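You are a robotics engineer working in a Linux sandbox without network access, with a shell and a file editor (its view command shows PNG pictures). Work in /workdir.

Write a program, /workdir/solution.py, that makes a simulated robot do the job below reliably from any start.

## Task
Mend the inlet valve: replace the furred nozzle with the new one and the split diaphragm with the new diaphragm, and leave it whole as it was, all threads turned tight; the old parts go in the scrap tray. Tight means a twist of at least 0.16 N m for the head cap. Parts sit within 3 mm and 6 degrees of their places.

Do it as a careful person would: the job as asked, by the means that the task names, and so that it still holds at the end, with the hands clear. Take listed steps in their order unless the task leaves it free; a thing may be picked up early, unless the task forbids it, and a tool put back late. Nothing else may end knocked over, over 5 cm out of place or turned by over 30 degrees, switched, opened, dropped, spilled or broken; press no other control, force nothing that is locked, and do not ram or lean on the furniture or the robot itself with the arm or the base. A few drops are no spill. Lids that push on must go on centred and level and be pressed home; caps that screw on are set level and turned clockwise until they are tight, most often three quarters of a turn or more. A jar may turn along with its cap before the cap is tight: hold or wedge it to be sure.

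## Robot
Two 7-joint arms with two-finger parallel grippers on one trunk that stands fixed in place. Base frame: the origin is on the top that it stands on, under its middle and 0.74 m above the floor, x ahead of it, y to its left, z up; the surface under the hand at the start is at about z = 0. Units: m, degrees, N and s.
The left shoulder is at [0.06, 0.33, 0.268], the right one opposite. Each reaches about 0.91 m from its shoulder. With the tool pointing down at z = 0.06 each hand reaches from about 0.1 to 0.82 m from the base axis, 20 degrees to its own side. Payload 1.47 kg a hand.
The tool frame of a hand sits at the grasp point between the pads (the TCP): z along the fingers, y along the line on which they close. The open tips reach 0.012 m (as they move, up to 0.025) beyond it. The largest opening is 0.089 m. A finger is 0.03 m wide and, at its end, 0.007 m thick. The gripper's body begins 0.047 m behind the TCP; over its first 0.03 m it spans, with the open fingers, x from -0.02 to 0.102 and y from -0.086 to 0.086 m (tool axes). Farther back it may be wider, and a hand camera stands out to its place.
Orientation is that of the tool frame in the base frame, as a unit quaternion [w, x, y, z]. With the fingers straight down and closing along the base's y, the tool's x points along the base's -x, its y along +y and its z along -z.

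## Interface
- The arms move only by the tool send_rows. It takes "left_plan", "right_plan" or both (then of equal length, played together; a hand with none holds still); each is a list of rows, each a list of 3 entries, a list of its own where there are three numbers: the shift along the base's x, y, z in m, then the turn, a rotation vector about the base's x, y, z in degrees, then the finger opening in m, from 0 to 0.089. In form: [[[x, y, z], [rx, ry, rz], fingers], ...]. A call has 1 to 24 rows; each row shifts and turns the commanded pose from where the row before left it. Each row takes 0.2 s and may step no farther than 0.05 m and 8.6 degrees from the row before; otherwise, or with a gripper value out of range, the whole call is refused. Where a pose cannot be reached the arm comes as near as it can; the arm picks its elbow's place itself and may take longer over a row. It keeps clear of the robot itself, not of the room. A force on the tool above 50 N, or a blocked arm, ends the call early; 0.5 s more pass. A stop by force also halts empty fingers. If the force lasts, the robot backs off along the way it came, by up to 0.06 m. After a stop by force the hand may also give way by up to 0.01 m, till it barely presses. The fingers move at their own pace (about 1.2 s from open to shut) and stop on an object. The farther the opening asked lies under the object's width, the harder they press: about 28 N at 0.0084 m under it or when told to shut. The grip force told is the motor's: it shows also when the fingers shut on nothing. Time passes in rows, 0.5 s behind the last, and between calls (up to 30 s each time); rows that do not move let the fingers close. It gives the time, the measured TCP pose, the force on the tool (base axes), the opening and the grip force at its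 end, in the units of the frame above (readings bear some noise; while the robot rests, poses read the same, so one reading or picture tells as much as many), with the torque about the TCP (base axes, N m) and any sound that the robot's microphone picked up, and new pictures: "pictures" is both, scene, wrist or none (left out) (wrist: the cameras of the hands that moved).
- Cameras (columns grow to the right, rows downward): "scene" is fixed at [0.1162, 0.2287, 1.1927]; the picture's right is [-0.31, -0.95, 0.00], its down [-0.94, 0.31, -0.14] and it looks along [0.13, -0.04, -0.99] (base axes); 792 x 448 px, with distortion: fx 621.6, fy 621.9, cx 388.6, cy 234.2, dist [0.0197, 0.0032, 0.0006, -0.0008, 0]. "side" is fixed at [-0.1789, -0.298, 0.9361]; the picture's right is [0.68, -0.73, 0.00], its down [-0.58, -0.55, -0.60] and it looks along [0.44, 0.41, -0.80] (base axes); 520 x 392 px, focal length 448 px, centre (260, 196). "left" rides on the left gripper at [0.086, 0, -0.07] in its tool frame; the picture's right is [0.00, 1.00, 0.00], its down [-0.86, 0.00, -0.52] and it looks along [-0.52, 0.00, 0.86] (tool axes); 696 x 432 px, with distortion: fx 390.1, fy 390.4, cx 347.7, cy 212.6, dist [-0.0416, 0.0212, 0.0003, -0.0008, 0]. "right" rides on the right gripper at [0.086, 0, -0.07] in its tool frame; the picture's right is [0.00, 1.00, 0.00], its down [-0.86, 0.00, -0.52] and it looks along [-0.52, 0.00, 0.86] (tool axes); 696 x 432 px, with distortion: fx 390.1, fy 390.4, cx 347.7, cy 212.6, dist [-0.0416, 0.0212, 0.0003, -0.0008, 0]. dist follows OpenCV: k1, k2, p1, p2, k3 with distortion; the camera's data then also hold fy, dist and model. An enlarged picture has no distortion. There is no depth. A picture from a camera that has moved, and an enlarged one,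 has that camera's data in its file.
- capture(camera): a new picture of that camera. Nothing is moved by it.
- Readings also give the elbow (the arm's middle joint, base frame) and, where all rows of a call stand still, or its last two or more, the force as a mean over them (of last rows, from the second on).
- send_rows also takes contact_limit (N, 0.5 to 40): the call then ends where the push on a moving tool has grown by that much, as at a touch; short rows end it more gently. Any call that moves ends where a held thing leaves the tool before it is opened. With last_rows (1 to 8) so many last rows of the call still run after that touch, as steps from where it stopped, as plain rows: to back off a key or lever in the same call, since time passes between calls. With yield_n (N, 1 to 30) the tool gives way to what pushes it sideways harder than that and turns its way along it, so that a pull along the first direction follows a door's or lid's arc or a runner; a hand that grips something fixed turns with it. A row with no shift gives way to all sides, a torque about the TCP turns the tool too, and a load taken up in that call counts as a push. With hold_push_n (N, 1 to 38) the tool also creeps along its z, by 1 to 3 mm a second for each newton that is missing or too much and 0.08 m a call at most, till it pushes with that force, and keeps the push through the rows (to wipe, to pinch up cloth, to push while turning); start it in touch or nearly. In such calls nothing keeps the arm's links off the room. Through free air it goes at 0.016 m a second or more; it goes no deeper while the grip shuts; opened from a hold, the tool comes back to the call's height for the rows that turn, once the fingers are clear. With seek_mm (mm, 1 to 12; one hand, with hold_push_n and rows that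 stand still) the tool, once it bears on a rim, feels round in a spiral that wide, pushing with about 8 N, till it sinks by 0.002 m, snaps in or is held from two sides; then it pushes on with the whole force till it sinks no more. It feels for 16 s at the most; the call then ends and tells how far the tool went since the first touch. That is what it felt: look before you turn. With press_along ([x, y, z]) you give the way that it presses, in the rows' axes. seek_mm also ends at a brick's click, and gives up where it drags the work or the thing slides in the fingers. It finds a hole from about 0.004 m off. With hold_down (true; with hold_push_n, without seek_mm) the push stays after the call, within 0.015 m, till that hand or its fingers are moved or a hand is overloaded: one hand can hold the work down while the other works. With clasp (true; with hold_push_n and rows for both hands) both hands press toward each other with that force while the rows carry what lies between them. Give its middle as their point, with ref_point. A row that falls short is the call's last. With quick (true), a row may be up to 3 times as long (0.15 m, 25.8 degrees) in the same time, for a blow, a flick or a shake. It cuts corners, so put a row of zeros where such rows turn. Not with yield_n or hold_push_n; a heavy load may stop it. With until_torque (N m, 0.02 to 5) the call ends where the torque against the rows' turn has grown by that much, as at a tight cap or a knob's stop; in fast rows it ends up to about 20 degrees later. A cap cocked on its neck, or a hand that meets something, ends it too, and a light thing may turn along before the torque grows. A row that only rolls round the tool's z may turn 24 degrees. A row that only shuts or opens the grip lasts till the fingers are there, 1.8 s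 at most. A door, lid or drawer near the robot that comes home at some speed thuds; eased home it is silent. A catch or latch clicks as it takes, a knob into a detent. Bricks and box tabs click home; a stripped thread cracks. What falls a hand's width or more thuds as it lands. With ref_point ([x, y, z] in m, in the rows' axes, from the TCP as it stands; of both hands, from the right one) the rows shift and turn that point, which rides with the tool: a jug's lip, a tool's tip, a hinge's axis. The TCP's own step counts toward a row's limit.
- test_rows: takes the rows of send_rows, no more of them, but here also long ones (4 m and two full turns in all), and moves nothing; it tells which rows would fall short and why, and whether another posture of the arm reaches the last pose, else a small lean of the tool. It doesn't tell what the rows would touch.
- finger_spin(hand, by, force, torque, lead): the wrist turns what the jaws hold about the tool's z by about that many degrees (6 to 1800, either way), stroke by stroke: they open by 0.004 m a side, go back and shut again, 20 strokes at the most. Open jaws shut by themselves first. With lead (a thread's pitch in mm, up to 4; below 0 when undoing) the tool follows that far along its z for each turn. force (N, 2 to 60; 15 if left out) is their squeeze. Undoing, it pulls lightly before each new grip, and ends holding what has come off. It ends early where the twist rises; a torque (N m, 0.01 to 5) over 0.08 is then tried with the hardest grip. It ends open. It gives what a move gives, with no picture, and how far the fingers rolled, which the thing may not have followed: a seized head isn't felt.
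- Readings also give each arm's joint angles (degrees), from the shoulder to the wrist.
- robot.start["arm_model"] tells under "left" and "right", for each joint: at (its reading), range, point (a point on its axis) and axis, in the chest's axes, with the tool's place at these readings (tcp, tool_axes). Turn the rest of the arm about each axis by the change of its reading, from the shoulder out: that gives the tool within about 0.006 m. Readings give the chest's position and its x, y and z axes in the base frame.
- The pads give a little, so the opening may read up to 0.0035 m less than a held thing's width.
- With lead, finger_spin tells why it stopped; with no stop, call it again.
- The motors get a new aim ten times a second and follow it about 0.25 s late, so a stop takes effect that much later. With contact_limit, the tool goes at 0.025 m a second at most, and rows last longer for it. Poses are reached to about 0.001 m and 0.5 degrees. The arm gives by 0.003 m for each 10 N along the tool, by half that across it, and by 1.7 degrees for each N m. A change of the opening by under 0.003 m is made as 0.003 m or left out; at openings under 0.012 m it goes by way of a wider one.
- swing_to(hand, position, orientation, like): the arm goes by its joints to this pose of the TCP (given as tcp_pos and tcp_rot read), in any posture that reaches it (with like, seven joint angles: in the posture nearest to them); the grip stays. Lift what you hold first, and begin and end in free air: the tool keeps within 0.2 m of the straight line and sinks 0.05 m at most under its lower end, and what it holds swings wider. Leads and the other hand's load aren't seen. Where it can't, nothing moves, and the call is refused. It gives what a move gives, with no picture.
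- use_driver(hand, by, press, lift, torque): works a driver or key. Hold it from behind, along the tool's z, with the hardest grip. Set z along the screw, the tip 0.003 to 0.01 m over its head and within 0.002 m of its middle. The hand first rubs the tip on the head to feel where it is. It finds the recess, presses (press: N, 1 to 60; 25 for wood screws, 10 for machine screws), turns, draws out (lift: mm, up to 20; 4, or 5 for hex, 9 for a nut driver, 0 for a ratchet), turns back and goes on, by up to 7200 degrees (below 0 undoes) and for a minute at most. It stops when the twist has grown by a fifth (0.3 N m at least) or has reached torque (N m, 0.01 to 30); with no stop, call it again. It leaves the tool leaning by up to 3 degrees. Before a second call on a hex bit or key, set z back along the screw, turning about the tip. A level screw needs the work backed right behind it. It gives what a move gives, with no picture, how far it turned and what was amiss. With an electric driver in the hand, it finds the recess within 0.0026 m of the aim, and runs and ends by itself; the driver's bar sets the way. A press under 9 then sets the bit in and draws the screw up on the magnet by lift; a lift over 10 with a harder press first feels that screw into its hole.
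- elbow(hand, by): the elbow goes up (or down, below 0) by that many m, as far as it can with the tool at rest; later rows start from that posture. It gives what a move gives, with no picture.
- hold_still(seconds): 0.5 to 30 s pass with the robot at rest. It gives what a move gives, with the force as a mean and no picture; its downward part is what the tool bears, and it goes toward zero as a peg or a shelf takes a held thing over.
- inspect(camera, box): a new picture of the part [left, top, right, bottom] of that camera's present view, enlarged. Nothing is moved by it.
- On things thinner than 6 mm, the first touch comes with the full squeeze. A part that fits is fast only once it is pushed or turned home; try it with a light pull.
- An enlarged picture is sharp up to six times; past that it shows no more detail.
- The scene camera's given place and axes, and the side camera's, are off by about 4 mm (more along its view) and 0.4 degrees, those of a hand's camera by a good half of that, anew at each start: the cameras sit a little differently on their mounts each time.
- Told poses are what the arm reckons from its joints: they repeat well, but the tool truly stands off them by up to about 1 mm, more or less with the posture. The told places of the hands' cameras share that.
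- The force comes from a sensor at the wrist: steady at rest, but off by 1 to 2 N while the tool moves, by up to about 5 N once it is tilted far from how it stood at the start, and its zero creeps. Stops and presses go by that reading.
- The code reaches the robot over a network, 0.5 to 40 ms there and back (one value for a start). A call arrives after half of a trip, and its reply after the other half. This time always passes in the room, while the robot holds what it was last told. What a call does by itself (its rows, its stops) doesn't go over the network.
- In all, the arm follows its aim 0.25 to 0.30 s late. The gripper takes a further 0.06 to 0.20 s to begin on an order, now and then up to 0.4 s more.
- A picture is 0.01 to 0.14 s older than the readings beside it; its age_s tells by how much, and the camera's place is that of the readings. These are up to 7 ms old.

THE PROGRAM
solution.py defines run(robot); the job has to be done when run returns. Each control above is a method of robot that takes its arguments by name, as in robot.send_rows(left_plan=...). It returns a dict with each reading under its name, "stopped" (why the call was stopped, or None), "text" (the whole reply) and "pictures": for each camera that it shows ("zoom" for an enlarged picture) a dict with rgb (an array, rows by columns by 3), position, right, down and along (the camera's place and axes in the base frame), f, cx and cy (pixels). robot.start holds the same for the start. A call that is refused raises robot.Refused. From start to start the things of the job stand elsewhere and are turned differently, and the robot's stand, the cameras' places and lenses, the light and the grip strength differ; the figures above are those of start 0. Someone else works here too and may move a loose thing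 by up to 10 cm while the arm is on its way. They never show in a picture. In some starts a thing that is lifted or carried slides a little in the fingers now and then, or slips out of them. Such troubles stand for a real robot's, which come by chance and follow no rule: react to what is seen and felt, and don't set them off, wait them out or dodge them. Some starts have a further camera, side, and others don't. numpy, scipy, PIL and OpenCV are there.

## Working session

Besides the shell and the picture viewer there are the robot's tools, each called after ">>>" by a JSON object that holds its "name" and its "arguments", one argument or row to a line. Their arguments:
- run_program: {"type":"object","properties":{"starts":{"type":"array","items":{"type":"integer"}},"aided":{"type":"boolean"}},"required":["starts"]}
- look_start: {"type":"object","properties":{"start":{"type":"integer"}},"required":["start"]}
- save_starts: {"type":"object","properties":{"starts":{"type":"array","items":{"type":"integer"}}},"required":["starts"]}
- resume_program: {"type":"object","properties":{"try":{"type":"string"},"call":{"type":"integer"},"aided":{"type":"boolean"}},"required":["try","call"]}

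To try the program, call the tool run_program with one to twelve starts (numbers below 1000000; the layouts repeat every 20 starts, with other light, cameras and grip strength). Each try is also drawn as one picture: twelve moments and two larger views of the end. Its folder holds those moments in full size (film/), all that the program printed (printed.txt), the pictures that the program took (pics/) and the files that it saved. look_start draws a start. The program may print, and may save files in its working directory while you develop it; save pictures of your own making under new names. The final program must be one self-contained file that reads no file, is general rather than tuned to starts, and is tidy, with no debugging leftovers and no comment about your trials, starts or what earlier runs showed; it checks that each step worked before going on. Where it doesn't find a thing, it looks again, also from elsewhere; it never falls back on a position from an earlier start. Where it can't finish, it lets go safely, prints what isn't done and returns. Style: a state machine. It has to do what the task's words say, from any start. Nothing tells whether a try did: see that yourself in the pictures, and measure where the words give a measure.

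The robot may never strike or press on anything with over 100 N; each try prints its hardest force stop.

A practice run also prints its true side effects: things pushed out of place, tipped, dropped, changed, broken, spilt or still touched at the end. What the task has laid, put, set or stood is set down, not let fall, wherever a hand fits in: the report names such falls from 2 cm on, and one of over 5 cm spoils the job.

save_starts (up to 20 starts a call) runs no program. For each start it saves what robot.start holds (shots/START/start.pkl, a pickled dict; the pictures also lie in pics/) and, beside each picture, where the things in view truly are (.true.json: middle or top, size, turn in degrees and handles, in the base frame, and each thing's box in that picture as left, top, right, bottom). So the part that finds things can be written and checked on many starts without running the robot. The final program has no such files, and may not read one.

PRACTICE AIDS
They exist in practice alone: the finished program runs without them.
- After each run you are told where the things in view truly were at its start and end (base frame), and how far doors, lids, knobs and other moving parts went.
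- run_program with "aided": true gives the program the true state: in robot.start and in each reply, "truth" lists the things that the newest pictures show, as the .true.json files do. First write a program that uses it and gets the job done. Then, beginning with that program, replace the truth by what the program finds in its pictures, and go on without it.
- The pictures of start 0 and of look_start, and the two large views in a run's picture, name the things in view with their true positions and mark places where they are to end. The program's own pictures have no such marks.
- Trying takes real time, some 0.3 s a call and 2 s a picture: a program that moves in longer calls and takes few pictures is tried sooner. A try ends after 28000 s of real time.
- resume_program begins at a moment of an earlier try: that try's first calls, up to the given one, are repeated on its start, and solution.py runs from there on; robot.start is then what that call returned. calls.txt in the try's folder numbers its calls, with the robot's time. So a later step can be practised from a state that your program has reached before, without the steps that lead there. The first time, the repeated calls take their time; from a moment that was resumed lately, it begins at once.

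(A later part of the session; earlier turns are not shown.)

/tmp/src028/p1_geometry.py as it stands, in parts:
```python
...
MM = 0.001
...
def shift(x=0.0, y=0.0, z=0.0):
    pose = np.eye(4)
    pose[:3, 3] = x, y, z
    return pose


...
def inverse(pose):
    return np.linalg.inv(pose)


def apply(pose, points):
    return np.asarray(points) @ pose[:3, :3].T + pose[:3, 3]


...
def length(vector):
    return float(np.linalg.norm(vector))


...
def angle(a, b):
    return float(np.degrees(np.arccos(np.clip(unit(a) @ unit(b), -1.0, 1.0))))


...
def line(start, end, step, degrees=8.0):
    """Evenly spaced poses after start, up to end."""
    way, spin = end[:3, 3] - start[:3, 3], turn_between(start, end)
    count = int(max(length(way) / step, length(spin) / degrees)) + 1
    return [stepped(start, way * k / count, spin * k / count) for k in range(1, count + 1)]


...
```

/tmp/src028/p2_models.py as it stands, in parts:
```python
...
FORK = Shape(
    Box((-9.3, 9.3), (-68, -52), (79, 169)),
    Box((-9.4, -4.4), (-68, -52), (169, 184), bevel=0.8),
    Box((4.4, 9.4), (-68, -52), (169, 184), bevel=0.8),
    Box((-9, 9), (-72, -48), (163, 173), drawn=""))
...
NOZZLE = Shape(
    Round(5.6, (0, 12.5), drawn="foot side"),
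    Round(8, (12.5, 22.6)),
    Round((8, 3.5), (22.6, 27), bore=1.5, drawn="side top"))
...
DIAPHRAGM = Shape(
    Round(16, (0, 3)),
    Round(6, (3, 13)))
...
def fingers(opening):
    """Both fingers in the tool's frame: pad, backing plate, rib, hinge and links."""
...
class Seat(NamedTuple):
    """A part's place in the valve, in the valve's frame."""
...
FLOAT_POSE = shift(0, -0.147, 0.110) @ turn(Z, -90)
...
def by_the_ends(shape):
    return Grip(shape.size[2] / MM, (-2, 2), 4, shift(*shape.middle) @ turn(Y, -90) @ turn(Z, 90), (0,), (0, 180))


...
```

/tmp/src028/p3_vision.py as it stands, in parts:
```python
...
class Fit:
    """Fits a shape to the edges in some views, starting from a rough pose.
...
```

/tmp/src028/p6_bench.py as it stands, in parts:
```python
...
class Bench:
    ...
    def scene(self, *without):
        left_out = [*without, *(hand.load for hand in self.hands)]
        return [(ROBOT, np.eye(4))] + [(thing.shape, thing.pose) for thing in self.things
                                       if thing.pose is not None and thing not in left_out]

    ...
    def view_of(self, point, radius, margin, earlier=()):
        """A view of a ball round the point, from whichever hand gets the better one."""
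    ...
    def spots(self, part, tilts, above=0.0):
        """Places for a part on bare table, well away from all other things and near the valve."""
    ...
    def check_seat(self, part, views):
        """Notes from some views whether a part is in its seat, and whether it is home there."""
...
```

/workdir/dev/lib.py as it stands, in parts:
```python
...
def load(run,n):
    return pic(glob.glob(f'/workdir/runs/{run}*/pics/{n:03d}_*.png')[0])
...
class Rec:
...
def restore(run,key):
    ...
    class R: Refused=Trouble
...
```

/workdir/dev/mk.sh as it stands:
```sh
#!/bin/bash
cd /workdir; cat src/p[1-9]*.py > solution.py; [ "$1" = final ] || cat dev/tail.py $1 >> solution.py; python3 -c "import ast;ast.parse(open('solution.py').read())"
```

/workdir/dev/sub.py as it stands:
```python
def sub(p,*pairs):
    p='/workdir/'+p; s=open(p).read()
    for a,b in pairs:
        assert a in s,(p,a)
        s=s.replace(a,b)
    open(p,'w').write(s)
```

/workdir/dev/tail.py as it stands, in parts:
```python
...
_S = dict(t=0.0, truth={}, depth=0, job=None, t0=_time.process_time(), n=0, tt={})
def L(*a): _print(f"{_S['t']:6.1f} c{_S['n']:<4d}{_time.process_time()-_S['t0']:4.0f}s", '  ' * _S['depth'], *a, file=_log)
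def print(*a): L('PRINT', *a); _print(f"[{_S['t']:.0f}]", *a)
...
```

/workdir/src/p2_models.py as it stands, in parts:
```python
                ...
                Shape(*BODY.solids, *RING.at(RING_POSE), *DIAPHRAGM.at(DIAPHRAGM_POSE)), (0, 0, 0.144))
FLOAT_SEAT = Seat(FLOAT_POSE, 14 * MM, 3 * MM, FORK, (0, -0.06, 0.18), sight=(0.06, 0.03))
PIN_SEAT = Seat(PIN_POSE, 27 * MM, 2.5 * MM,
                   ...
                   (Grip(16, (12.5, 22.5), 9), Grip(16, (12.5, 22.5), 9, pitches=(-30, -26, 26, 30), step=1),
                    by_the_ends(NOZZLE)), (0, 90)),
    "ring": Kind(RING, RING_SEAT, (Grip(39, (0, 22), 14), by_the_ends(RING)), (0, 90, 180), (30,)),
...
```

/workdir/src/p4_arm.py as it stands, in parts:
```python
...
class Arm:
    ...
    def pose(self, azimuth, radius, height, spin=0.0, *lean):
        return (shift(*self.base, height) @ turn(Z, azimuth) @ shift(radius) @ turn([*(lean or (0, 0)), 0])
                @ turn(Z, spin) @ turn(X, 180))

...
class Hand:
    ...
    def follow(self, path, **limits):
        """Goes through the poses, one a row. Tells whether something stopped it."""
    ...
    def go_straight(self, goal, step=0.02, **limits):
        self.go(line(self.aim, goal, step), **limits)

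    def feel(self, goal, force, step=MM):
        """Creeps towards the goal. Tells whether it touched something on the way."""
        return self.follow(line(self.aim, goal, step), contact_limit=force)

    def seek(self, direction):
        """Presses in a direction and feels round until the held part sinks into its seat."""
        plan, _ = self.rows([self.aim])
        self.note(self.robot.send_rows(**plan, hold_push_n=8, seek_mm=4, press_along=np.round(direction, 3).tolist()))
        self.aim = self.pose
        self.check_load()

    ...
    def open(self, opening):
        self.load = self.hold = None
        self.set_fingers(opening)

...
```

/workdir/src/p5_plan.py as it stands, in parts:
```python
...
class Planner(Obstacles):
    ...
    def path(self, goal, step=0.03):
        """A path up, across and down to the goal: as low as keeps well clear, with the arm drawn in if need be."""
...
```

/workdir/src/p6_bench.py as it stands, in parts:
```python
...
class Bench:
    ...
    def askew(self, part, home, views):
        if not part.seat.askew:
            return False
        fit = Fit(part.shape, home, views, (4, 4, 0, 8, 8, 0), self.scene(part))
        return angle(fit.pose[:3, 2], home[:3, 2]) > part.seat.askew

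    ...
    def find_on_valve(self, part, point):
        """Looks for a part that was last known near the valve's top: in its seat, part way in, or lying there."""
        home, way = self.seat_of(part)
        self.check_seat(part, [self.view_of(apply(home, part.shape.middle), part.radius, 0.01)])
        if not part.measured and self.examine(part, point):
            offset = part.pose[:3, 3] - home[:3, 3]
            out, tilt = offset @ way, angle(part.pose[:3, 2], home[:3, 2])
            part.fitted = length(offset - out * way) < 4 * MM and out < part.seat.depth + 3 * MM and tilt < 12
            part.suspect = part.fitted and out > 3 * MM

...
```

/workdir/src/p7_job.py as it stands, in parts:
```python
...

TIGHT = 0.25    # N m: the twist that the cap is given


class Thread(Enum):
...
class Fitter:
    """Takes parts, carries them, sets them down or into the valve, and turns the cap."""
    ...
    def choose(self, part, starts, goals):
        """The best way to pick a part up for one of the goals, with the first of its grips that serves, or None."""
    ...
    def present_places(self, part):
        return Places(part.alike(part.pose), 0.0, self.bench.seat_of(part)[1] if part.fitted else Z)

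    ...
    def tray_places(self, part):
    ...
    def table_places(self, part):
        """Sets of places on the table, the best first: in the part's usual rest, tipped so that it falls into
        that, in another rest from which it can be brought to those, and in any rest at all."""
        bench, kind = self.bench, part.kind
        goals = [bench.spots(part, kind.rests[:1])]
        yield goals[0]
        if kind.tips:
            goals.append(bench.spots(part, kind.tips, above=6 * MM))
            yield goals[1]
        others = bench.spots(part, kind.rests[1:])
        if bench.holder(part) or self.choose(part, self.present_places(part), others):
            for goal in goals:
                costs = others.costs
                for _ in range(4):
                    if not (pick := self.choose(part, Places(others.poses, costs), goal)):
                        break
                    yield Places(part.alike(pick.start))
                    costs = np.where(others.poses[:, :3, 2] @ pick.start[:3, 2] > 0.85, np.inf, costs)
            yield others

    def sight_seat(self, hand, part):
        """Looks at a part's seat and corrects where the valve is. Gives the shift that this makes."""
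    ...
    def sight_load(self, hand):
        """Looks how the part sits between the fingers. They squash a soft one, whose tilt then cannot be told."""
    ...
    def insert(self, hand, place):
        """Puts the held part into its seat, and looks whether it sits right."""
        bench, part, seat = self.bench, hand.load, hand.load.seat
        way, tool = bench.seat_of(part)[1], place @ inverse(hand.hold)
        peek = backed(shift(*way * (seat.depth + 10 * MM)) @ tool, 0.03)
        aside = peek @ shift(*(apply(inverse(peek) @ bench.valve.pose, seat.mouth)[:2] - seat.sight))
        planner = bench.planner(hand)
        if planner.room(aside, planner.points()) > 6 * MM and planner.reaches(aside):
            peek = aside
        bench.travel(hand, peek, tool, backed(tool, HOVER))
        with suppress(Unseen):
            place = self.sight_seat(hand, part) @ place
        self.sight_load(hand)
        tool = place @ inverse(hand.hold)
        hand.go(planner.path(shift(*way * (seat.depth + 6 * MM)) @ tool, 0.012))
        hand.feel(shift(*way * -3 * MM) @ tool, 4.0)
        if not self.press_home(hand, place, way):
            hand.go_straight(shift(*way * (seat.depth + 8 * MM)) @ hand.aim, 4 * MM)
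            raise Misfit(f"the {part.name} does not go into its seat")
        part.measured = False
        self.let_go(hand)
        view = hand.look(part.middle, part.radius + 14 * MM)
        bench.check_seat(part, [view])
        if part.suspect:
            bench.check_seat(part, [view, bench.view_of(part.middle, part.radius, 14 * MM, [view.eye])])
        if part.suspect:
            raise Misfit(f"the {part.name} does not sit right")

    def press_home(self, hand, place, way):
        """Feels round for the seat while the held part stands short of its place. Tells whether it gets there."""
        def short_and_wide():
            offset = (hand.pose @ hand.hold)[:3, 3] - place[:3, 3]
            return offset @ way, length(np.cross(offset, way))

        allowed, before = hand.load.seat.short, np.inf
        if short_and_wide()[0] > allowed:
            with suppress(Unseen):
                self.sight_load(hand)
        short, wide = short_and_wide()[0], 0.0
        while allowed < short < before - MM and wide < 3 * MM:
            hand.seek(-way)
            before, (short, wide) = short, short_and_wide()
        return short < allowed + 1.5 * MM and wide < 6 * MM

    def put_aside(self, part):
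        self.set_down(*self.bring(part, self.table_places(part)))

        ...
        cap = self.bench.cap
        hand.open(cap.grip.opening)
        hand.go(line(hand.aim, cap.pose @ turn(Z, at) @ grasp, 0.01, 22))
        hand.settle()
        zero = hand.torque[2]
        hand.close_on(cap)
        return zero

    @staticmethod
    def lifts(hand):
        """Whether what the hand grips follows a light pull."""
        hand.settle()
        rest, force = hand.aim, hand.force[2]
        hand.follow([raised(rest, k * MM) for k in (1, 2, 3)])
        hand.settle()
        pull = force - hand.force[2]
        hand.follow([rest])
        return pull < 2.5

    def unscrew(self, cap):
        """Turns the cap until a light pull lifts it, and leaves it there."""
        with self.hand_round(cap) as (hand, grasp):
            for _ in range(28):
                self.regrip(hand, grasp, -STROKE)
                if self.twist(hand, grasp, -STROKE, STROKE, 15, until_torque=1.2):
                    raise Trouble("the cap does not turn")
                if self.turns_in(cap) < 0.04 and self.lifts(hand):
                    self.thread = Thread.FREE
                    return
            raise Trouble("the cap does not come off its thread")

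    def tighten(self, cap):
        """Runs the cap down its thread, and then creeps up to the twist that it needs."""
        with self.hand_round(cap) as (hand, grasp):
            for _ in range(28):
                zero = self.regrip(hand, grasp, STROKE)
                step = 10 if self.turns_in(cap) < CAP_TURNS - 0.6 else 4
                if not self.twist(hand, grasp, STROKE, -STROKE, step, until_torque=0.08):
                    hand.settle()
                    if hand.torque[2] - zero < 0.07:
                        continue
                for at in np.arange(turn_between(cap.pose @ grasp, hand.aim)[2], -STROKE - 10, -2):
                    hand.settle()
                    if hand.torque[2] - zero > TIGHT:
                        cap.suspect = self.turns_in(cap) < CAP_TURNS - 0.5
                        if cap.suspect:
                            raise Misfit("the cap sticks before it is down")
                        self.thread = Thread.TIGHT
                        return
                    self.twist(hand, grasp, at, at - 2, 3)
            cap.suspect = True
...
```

```bash
cd /workdir; cat > dev/t52.py <<'E'
exec(open('/workdir/dev/lib.py').read())
rows=[]
for d in sorted(glob.glob('/workdir/runs/02[03458]_*')):
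    if not os.path.exists(d+'/fits.pkl'): continue
    try: R=Rec(d)
    except Exception as e: continue
    for k,f in enumerate(R.f):
        if tuple(f['slack'])==(4,4,0,8,8,0):
            try: r=R[k]
            except KeyError: continue
            out=[angle(Fit(DIAPHRAGM,r['start'],r['views'],(4,4,z,8,8,0),r['scene']).pose[:3,2],Z) for z in (0,1.5)]
            t=r['truth'].get('new diaphragm',{})
            rows.append((*np.round(out,1),d[-12:],k,len(r['views']),t.get('centre',[0,0,0])[2],t.get('tilt')))
for r in sorted(rows,key=lambda r:-max(r[:2]))[:24]: print(*r)
print(len(rows))
E
timeout 570 python3 dev/t52.py; sed -n 120,200p dev/tail.py; cat dev/inj2.py
```

```text
5.5 5.8 /020_start64 96 1 0.148 0
4.2 5.0 /025_start69 1070 2 0.149 4
4.6 3.5 /020_start69 97 1 0.148 0
3.0 4.6 /024_start84 141 1 0.148 0
4.4 4.3 /020_start69 114 1 0.148 0
3.8 3.9 /025_start69 1067 1 0.149 4
3.6 0.3 /028_start76 221 1 0.148 0
3.4 3.3 /020_start65 79 1 0.148 0
3.1 3.3 /020_start68 125 1 0.148 0
3.1 3.2 /023_start67 225 1 0.148 0
3.2 2.8 /025_start87 182 1 0.148 0
2.9 3.0 /024_start72 121 1 0.148 0
2.8 3.0 /024_start77 214 1 0.148 0
1.4 2.9 /023_start71 127 1 0.148 0
2.8 1.5 /023_start70 90 1 0.148 0
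1.6 2.5 /024_start78 112 1 0.148 0
2.5 2.3 /025_start69 1091 1 0.148 0
1.0 2.5 /025_start83 253 1 0.148 0
2.4 0.9 /020_start71 93 1 0.148 0
2.4 1.8 /028_start72 259 1 0.148 0
2.2 0.7 /024_start74 189 1 0.148 0
1.0 2.2 /024_start85 87 1 0.148 0
1.6 2.1 /023_start60 133 1 0.148 0
1.8 2.1 /023_start63 153 1 0.148 0
46
            if _STOP and _STOP(st, th): raise KeyboardInterrupt
            try: return act(th)
            except Trouble:
                if 'fit' in _S: L('last fit', _F())
                raise
        job.actions[st] = g
    try: job.run()
    except KeyboardInterrupt: pass
    except Exception: L(_tb.format_exc()); _print(_tb.format_exc()[-600:])
    import resource; L('rss', resource.getrusage(0).ru_maxrss // 1024)
    _pk.dump(_fits, open('fits.pkl', 'wb')); _pk.dump(_snaps, open('snaps.pkl', 'wb'))
_RESUME = _STOP = None
_VERBOSE = False
# practice only: lets go of a carried part on the way, to exercise the recovery
_P = 0.3
_SPARED = [98235904, 107711729]
_tv, _go = Bench.travel, Hand.go
def _rng():
    if 'rng' not in _S: _S['rng'] = np.random.default_rng(int(_S['start']['pictures']['left']['rgb'].sum()))
    return _S['rng']
def _tv2(b, h, goal, *onward):
    _S['drop'] = h if h.load and int(_S['start']['pictures']['left']['rgb'].sum()) not in _SPARED and _S.setdefault('drops', []).count(h.load.name) < 1 and len(_S['drops']) < 4 and _rng().random() < _P else None
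    try: return _tv(b, h, goal, *onward)
    finally: _S['drop'] = None
def _go2(h, path, **k):
    if _S.get('drop') is h and len(path) > 3:
        _S['drop'] = None; _S['drops'].append(h.load.name)
        i = int(_rng().integers(1, len(path) - 1))
        h.follow(path[:i]); sq = h.opening; h.opening = h.load.grip.width + 0.008
        L('DROP', h.load.name, 'at', apply(h.pose @ h.hold, h.load.shape.middle) * 1000, f'row {i}/{len(path)}')
        plan, h.aim = h.rows(path[i:i + 2]); h.note(h.robot.send_rows(**plan)); h.robot.hold_still(seconds=1.0)
        h.set_fingers(sq)
        L('STILL HELD'); path = path[i + 1:]
    return _go(h, path, **k)
Bench.travel, Hand.go = _tv2, _go2
```

```bash
cd /workdir; cat dev/sub.py; python3 - <<'E'
exec(open('/workdir/dev/sub.py').read())
import glob
p2,p6,p7=(glob.glob(f'/workdir/src/p{k}*.py')[0] for k in (2,6,7))
sub(p2,
('''FLOAT_SEAT = Seat(FLOAT_POSE, 14 * MM, 3 * MM, FORK, (0, -0.06, 0.18), sight=(0.06, 0.03))''',
 '''FLOAT_SEAT = Seat(FLOAT_POSE, 14 * MM, 3 * MM, FORK, (0, -0.06, 0.18), sight=(0.06, 0.03), askew=4.0)'''),
('''by_the_ends(NOZZLE)), (0, 90)),''','''by_the_ends(NOZZLE)), (0, 90, 180)),'''))
sub(p6,
('''        fit = Fit(part.shape, home, views, (4, 4, 0, 8, 8, 0), self.scene(part))''',
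 '''        fit = Fit(part.shape, home, views, (4, 4, part.seat.depth / 2 / MM, 8, 8, 0), self.scene(part))'''),
('''        self.check_seat(part, [self.view_of(apply(home, part.shape.middle), part.radius, 0.01)])
''','''        middle = apply(home, part.shape.middle)
        view = self.view_of(middle, part.radius, 0.01)
        self.check_seat(part, [view, self.view_of(middle, part.radius, 0.01, [view.eye])])
'''))
sub(p7,
('''        that, in another rest from which it can be brought to those, and in any rest at all."""''',
 '''        that, in another rest from which it can be brought to those, tipped off its head, and in any rest at all."""'''),
('''            yield others

''','''            if part.pose[2, 2] < -0.9:
                yield bench.spots(part, (130,), above=3 * MM)
            yield others

'''),
('''        if not self.press_home(hand, place, way):
''','''        if not (self.peck_home if part is bench.float else self.press_home)(hand, place, way):
'''),
('''    def press_home(self, hand, place, way):
        """Feels round for the seat while the held part stands short of its place. Tells whether it gets there."""
        def short_and_wide():
            offset = (hand.pose @ hand.hold)[:3, 3] - place[:3, 3]
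            return offset @ way, length(np.cross(offset, way))

        allowed, before = hand.load.seat.short, np.inf
        if short_and_wide()[0] > allowed:
            with suppress(Unseen):
                self.sight_load(hand)
        short, wide = short_and_wide()[0], 0.0
        while allowed < short < before - MM and wide < 3 * MM:
            hand.seek(-way)
            before, (short, wide) = short, short_and_wide()
        return short < allowed + 1.5 * MM and wide < 6 * MM
''','''    @staticmethod
    def short_and_wide(hand, place, way):
        """How far the held part stands short of its place, and how far beside it."""
        offset = (hand.pose @ hand.hold)[:3, 3] - place[:3, 3]
        return offset @ way, length(np.cross(offset, way))

    def stands_short(self, hand, place, way):
        """Whether the held part has touched before it is in its seat, after a new look at it if that seems so."""
        if self.short_and_wide(hand, place, way)[0] > hand.load.seat.short:
            with suppress(Unseen):
                self.sight_load(hand)
        return self.short_and_wide(hand, place, way)[0] > hand.load.seat.short

    def press_home(self, hand, place, way):
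        """Feels round for the seat while the held part stands short of its place. Tells whether it gets there."""
        if not self.stands_short(hand, place, way):
            return True
        allowed, before, short, wide = hand.load.seat.short, np.inf, self.short_and_wide(hand, place, way)[0], 0.0
        while allowed < short < before - MM and wide < 3 * MM:
            hand.seek(-way)
            before, (short, wide) = short, self.short_and_wide(hand, place, way)
        return short < allowed + 1.5 * MM and wide < 6 * MM

    def peck_home(self, hand, place, way):
        """Tries further and further to either side while the float arm lands on its fork, since a push would tip it
        in the fingers. Tells whether it gets to its place."""
        for aside in PECKS:
            if not self.stands_short(hand, place, way):
                return True
            tool = place @ shift(y=aside) @ inverse(hand.hold)
            hand.follow([shift(*way * 4 * MM) @ hand.aim])
            hand.go_straight(shift(*way * (hand.load.seat.depth + 4 * MM)) @ tool, 4 * MM)
            hand.feel(shift(*way * -3 * MM) @ tool, 4.0)
        return not self.stands_short(hand, place, way)
'''),
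('''TIGHT = 0.25    # N m: the twist that the cap is given
''','''TIGHT = 0.25    # N m: the twist that the cap is given
PECKS = np.outer((0.8, 1.6, 2.4, 3.2), (MM, -MM)).ravel()    # how far aside the float arm is tried in its fork
'''))
E
cat > dev/t53.py <<'E'
exec(open('/workdir/dev/lib.py').read())
rng=np.random.default_rng(0)
for run in ('028_start72','028_start76','028_start82','028_start91'):
  for name,key in (('old_nozzle','SCRAP furred nozzle'),('new_nozzle','FIT new nozzle')):
    for i in range(3):
        job=restore(run,key); b=job.bench; f=job.fitter; p=getattr(b,name); p.fitted=False
        sp=b.spots(p,(180,)); k=rng.integers(len(sp.poses)); p.pose=shift(*rng.normal(0,0.03,2))@sp.poses[k]
        t=time.time()
        if name=='old_nozzle':
            pick=f.choose(p,f.present_places(p),f.tray_places(p)); print(run,name,pick and (pick.hand.side,round(pick.cost,1)),round(time.time()-t,1))
        else:
            for n,places in enumerate(f.table_places(p)):
                pick=f.choose(p,f.present_places(p),places)
                if pick: break
            print(run,name,n,round(angle(places.poses[0][:3,2],Z)),pick and (pick.hand.side,round(pick.cost,1)),round(time.time()-t,1))
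E
python3 dev/t53.py
```

```text
def sub(p,*pairs):
    p='/workdir/'+p; s=open(p).read()
    for a,b in pairs:
        assert a in s,(p,a)
        s=s.replace(a,b)
    open(p,'w').write(s)
028_start72 old_nozzle None 2.5
028_start72 old_nozzle None 1.8
028_start72 old_nozzle None 1.5
028_start72 new_nozzle 0 0 None 5.1
028_start72 new_nozzle 0 0 None 5.4
028_start72 new_nozzle 0 0 None 5.5
028_start76 old_nozzle None 2.3
028_start76 old_nozzle None 2.3
028_start76 old_nozzle None 1.8
028_start76 new_nozzle 0 0 None 3.2
028_start76 new_nozzle 0 0 None 3.2
028_start76 new_nozzle 0 0 None 3.9
028_start82 old_nozzle None 1.7
028_start82 old_nozzle None 1.4
028_start82 old_nozzle None 1.6
028_start82 new_nozzle 0 0 None 4.1
028_start82 new_nozzle 0 0 None 4.8
028_start82 new_nozzle 0 0 None 4.6
028_start91 old_nozzle None 1.7
028_start91 old_nozzle None 1.7
028_start91 old_nozzle None 1.4
028_start91 new_nozzle 0 0 None 4.0
028_start91 new_nozzle 0 0 None 5.6
028_start91 new_nozzle 0 0 None 5.2Traceback (most recent call last):
  File "<stdin>", line 4, in <module>
  File "<string>", line 2, in sub
FileNotFoundError: [Errno 2] No such file or directory: '/workdir//workdir/src/p2_models.py'
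```

```bash
cd /workdir; python3 - <<'E'
exec(open('/workdir/dev/sub.py').read())
import glob
p2,p6,p7=(glob.glob(f'src/p{k}*.py')[0] for k in (2,6,7))
sub(p2,
('''FLOAT_SEAT = Seat(FLOAT_POSE, 14 * MM, 3 * MM, FORK, (0, -0.06, 0.18), sight=(0.06, 0.03))''',
 '''FLOAT_SEAT = Seat(FLOAT_POSE, 14 * MM, 3 * MM, FORK, (0, -0.06, 0.18), sight=(0.06, 0.03), askew=4.0)'''),
('''by_the_ends(NOZZLE)), (0, 90)),''','''by_the_ends(NOZZLE)), (0, 90, 180)),'''))
sub(p6,
('''        fit = Fit(part.shape, home, views, (4, 4, 0, 8, 8, 0), self.scene(part))''',
 '''        fit = Fit(part.shape, home, views, (4, 4, part.seat.depth / 2 / MM, 8, 8, 0), self.scene(part))'''),
('''        self.check_seat(part, [self.view_of(apply(home, part.shape.middle), part.radius, 0.01)])
''','''        middle = apply(home, part.shape.middle)
        view = self.view_of(middle, part.radius, 0.01)
        self.check_seat(part, [view, self.view_of(middle, part.radius, 0.01, [view.eye])])
'''))
sub(p7,
('''        that, in another rest from which it can be brought to those, and in any rest at all."""''',
 '''        that, in another rest from which it can be brought to those, tipped off its head, and in any rest at all."""'''),
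('''            yield others

''','''            if part.pose[2, 2] < -0.9:
                yield bench.spots(part, (130,), above=3 * MM)
            yield others

'''),
('''        if not self.press_home(hand, place, way):
''','''        if not (self.peck_home if part is bench.float else self.press_home)(hand, place, way):
'''),
('''    def press_home(self, hand, place, way):
        """Feels round for the seat while the held part stands short of its place. Tells whether it gets there."""
        def short_and_wide():
            offset = (hand.pose @ hand.hold)[:3, 3] - place[:3, 3]
            return offset @ way, length(np.cross(offset, way))

        allowed, before = hand.load.seat.short, np.inf
        if short_and_wide()[0] > allowed:
            with suppress(Unseen):
                self.sight_load(hand)
        short, wide = short_and_wide()[0], 0.0
        while allowed < short < before - MM and wide < 3 * MM:
            hand.seek(-way)
            before, (short, wide) = short, short_and_wide()
        return short < allowed + 1.5 * MM and wide < 6 * MM
''','''    @staticmethod
    def short_and_wide(hand, place, way):
        """How far the held part stands short of its place, and how far beside it."""
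        offset = (hand.pose @ hand.hold)[:3, 3] - place[:3, 3]
        return offset @ way, length(np.cross(offset, way))

    def stands_short(self, hand, place, way):
        """Whether the held part has touched before it is in its seat, after a new look at it if that seems so."""
        if self.short_and_wide(hand, place, way)[0] > hand.load.seat.short:
            with suppress(Unseen):
                self.sight_load(hand)
        return self.short_and_wide(hand, place, way)[0] > hand.load.seat.short

    def press_home(self, hand, place, way):
        """Feels round for the seat while the held part stands short of its place. Tells whether it gets there."""
        if not self.stands_short(hand, place, way):
            return True
        allowed, before, short, wide = hand.load.seat.short, np.inf, self.short_and_wide(hand, place, way)[0], 0.0
        while allowed < short < before - MM and wide < 3 * MM:
            hand.seek(-way)
            before, (short, wide) = short, self.short_and_wide(hand, place, way)
        return short < allowed + 1.5 * MM and wide < 6 * MM

    def peck_home(self, hand, place, way):
        """Tries further and further to either side while the float arm lands on its fork, since a push would tip it
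        in the fingers. Tells whether it gets to its place."""
        for aside in PECKS:
            if not self.stands_short(hand, place, way):
                return True
            tool = place @ shift(y=aside) @ inverse(hand.hold)
            hand.follow([shift(*way * 4 * MM) @ hand.aim])
            hand.go_straight(shift(*way * (hand.load.seat.depth + 4 * MM)) @ tool, 4 * MM)
            hand.feel(shift(*way * -3 * MM) @ tool, 4.0)
        return not self.stands_short(hand, place, way)
'''),
('''TIGHT = 0.25    # N m: the twist that the cap is given
''','''TIGHT = 0.25    # N m: the twist that the cap is given
PECKS = np.outer((0.8, 1.6, 2.4, 3.2), (MM, -MM)).ravel()    # how far aside the float arm is tried in its fork
'''))
E
python3 dev/t53.py
```

```text
Still running in the background as job /tmp/bash_jobs.1000/a7e4aab43f49 (pid 16268).
```

```bash
cat /tmp/bash_jobs.1000/a7e4aab43f49/stdout /tmp/bash_jobs.1000/a7e4aab43f49/stderr; ps -o etime,time,cmd -p $(pgrep -f t53.py | tail -1)
```

```text
    ELAPSED     TIME CMD
```

```bash
cd /workdir; kill -- -$(cat /tmp/bash_jobs.1000/a7e4aab43f49/pid); sed -i "s/for i in range(3)/for i in range(1)/; s/('028_start72','028_start76','028_start82','028_start91')/('028_start72','028_start82')/" dev/t53.py; sed -i "s/                pick=f.choose(p,f.present_places(p),places)/                t1=time.time(); pick=f.choose(p,f.present_places(p),places); print('  ',n,len(places.poses),round(angle(places.poses[0][:3,2],Z)),round(t1-t,1),round(time.time()-t1,1))/" dev/t53.py; timeout 400 python3 -u dev/t53.py
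```

```text
028_start72 old_nozzle ('right', np.float64(1.3)) 2.1
   0 192 0 0.3 2.8
   1 24 90 18.3 3.0
   2 24 90 33.5 2.1
   3 24 90 48.5 2.5
   4 24 90 63.4 2.2
   5 384 130 66.0 1.0
028_start72 new_nozzle 5 130 ('right', np.float64(2.2)) 67.0
028_start82 old_nozzle ('left', np.float64(4.9)) 1.1
   0 192 0 0.3 2.4
   1 24 90 13.3 2.0
   2 24 90 24.0 2.0
   3 24 90 35.3 1.7
   4 24 90 46.0 2.2
   5 384 130 48.7 1.2
028_start82 new_nozzle 5 130 ('right', np.float64(2.2)) 49.9
```

```bash
cd /workdir; cat > dev/inj3.py <<'E'
# practice only: aim errors for the float arm, and the topple path
_ERRS = [1.6, -2.2, 'ear', 0.0]
_ins, _scr = Fitter.insert, Fitter.scrap
def _ins2(f, h, place):
    p = h.load
    if p is not f.bench.float or not _ERRS: return _ins(f, h, place)
    e = _ERRS.pop(0); L('INJECT', e)
    pk = Fitter.peck_home
    if e == 'ear':
        def push(s, hand, pl, way):
            hand.go_straight(shift(*way * 4 * MM) @ hand.aim); hand.follow(line(hand.aim, shift(*way * 1 * MM) @ pl @ inverse(hand.hold), MM)); return True
        Fitter.peck_home = push
    try: _ins(f, h, place @ shift(y=(2.0 if e == 'ear' else e) * MM))
    finally: Fitter.peck_home = pk
    if e != 'ear' and _ERRS and p.fitted: p.suspect = True
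def _scr2(f, p):
    if p.pose[2, 2] < -0.9 and not p.fitted and 'topple' not in _S and p is f.bench.old_nozzle:
        _S['topple'] = 1; L('INJECT topple'); return f.put_aside(p)
    return _scr(f, p)
Fitter.insert, Fitter.scrap = _ins2, _scr2
E
dev/mk.sh dev/inj3.py
```

```text
(no output)
```

>>> {"name": "run_program", "arguments": {
  "starts": [114,119,107,60],
  "aided": true
}}

```text
start 114: the program ran to its end; ended at 1155 s after 703 calls; force stops 0; side effects: none; picture: runs/030_start114/film.png
truly, at the start (base frame, m): new nozzle middle [0.253, 0.295, 0.014], turned -1.0 degrees; new diaphragm middle [0.322, 0.289, 0.007], turned -84.0 degrees; float arm middle [0.28, -0.073, 0.147], turned -90.0 degrees; pivot pin middle [0.277, -0.035, 0.177], turned -90.0 degrees; head cap middle [0.28, 0.025, 0.141], turned -90.0 degrees; scrap tray top [0.38, -0.358, 0.004], turned -113.0 degrees; leaflet middle [0.52, 0.212, 0.133], turned -92.0 degrees; spares block middle [0.212, 0.141, 0.009], turned -59.0 degrees; scrap tray middle [0.38, -0.358, 0.015], turned -113.0 degrees
truly, at the end (base frame, m): new diaphragm middle [0.281, 0.025, 0.148], turned -148.0 degrees; float arm middle [0.281, -0.073, 0.147], turned -90.0 degrees; pivot pin middle [0.277, -0.035, 0.177], turned -89.0 degrees; head cap middle [0.28, 0.025, 0.142], turned -83.0 degrees; furred nozzle middle [0.405, -0.329, 0.018], turned -150.0 degrees; split diaphragm middle [0.378, -0.396, 0.011], turned -165.0 degrees; scrap tray top [0.38, -0.358, 0.004], turned -113.0 degrees
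[552] Could not fit the new diaphragm: the new diaphragm is not where it was.
[972] Could not put the float arm aside: the float arm is not where it was.
[1155] The valve is mended.

start 119: the program ran to its end; ended at 1924 s after 989 calls; force stops 0; side effects: none; picture: runs/030_start119/film.png
truly, at the start (base frame, m): new nozzle middle [0.306, 0.115, 0.014], turned -74.0 degrees; new diaphragm middle [0.133, 0.028, 0.016], turned 163.0 degrees; float arm middle [0.23, -0.173, 0.147], turned -90.0 degrees; pivot pin middle [0.227, -0.135, 0.177], turned -90.0 degrees; head cap middle [0.23, -0.075, 0.141], turned -90.0 degrees; leaflet middle [0.552, 0.083, 0.133], turned -91.0 degrees; scrap tray middle [0.221, -0.437, 0.015], turned -79.0 degrees
truly, at the end (base frame, m): new nozzle middle [0.23, -0.074, 0.127], turned -134.0 degrees; new diaphragm middle [0.23, -0.074, 0.148], turned 167.0 degrees; float arm middle [0.231, -0.173, 0.147], turned -90.0 degrees; pivot pin middle [0.227, -0.135, 0.177], turned -90.0 degrees; head cap middle [0.23, -0.075, 0.142], turned -1.0 degrees; furred nozzle middle [0.227, -0.401, 0.018], turned -179.0 degrees; split diaphragm middle [0.239, -0.47, 0.011], turned 165.0 degrees; scrap tray top [0.221, -0.437, 0.004], turned -79.0 degrees
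[494] Could not fit the seat ring: the fingers did not close on the seat ring.
[928] Could not put the float arm aside: the float arm is not where it was.
[1236] Could not find the float arm: the float arm is nowhere to be seen.
[1515] Could not find the float arm: the float arm is nowhere to be seen.
[1790] Could not find the float arm: the float arm is nowhere to be seen.
[1924] The valve is mended.

start 107: the program ran to its end; ended at 1210 s after 758 calls; force stops 0; side effects: none; picture: runs/030_start107/film.png
truly, at the start (base frame, m): new nozzle middle [0.51, 0.005, 0.014], turned 95.0 degrees; new diaphragm middle [0.212, 0.272, 0.015], turned -88.0 degrees; float arm middle [0.33, -0.023, 0.147], turned -90.0 degrees; pivot pin middle [0.327, 0.015, 0.177], turned -90.0 degrees; head cap middle [0.33, 0.075, 0.141], turned -90.0 degrees; scrap tray top [0.234, -0.29, 0.004], turned -81.0 degrees; leaflet middle [0.59, 0.327, 0.133], turned -79.0 degrees; spares block middle [0.263, 0.275, 0.009], turned -115.0 degrees
truly, at the end (base frame, m): new nozzle middle [0.33, 0.075, 0.127], turned 125.0 degrees; new diaphragm middle [0.33, 0.076, 0.148], turned 33.0 degrees; float arm middle [0.33, -0.023, 0.147], turned -90.0 degrees; pivot pin middle [0.327, 0.015, 0.177], turned -91.0 degrees; head cap middle [0.33, 0.075, 0.142], turned -51.0 degrees; furred nozzle middle [0.251, -0.324, 0.018], turned 136.0 degrees; split diaphragm middle [0.241, -0.253, 0.011], turned -31.0 degrees; scrap tray top [0.234, -0.29, 0.004], turned -81.0 degrees
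[500] Could not fit the new diaphragm: no grip suits the new diaphragm as it is.
[971] Could not fit the float arm: the float arm does not go into its seat.
[1210] The valve is mended.

start 60: the program ran to its end; ended at 1446 s after 789 calls; force stops 0; side effects: none; picture: runs/030_start60/film.png
truly, at the start (base frame, m): new nozzle middle [0.488, 0.216, 0.014], turned -126.0 degrees; new diaphragm middle [0.261, 0.242, 0.007], turned 151.0 degrees; float arm middle [0.33, 0.077, 0.147], turned -90.0 degrees; pivot pin middle [0.327, 0.115, 0.177], turned -90.0 degrees; head cap middle [0.33, 0.175, 0.141], turned -90.0 degrees; scrap tray top [0.253, -0.181, 0.004], turned -88.0 degrees; leaflet middle [0.52, 0.473, 0.133], turned -89.0 degrees; spares block middle [0.267, 0.378, 0.009], turned -100.0 degrees
truly, at the end (base frame, m): new nozzle middle [0.33, 0.174, 0.127], turned -96.0 degrees; new diaphragm middle [0.33, 0.174, 0.148], turned 76.0 degrees; float arm middle [0.331, 0.077, 0.147], turned -90.0 degrees; pivot pin middle [0.327, 0.115, 0.177], turned -89.0 degrees; head cap middle [0.33, 0.175, 0.142], turned 24.0 degrees; furred nozzle middle [0.257, -0.215, 0.018], turned 0.0 degrees; split diaphragm middle [0.263, -0.144, 0.011], turned -61.0 degrees; scrap tray top [0.253, -0.181, 0.004], turned -88.0 degrees; leaflet middle [0.52, 0.473, 0.133], turned -89.0 degrees
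[1278] Could not find the float arm: the float arm is nowhere to be seen.
[1446] The valve is mended.
```

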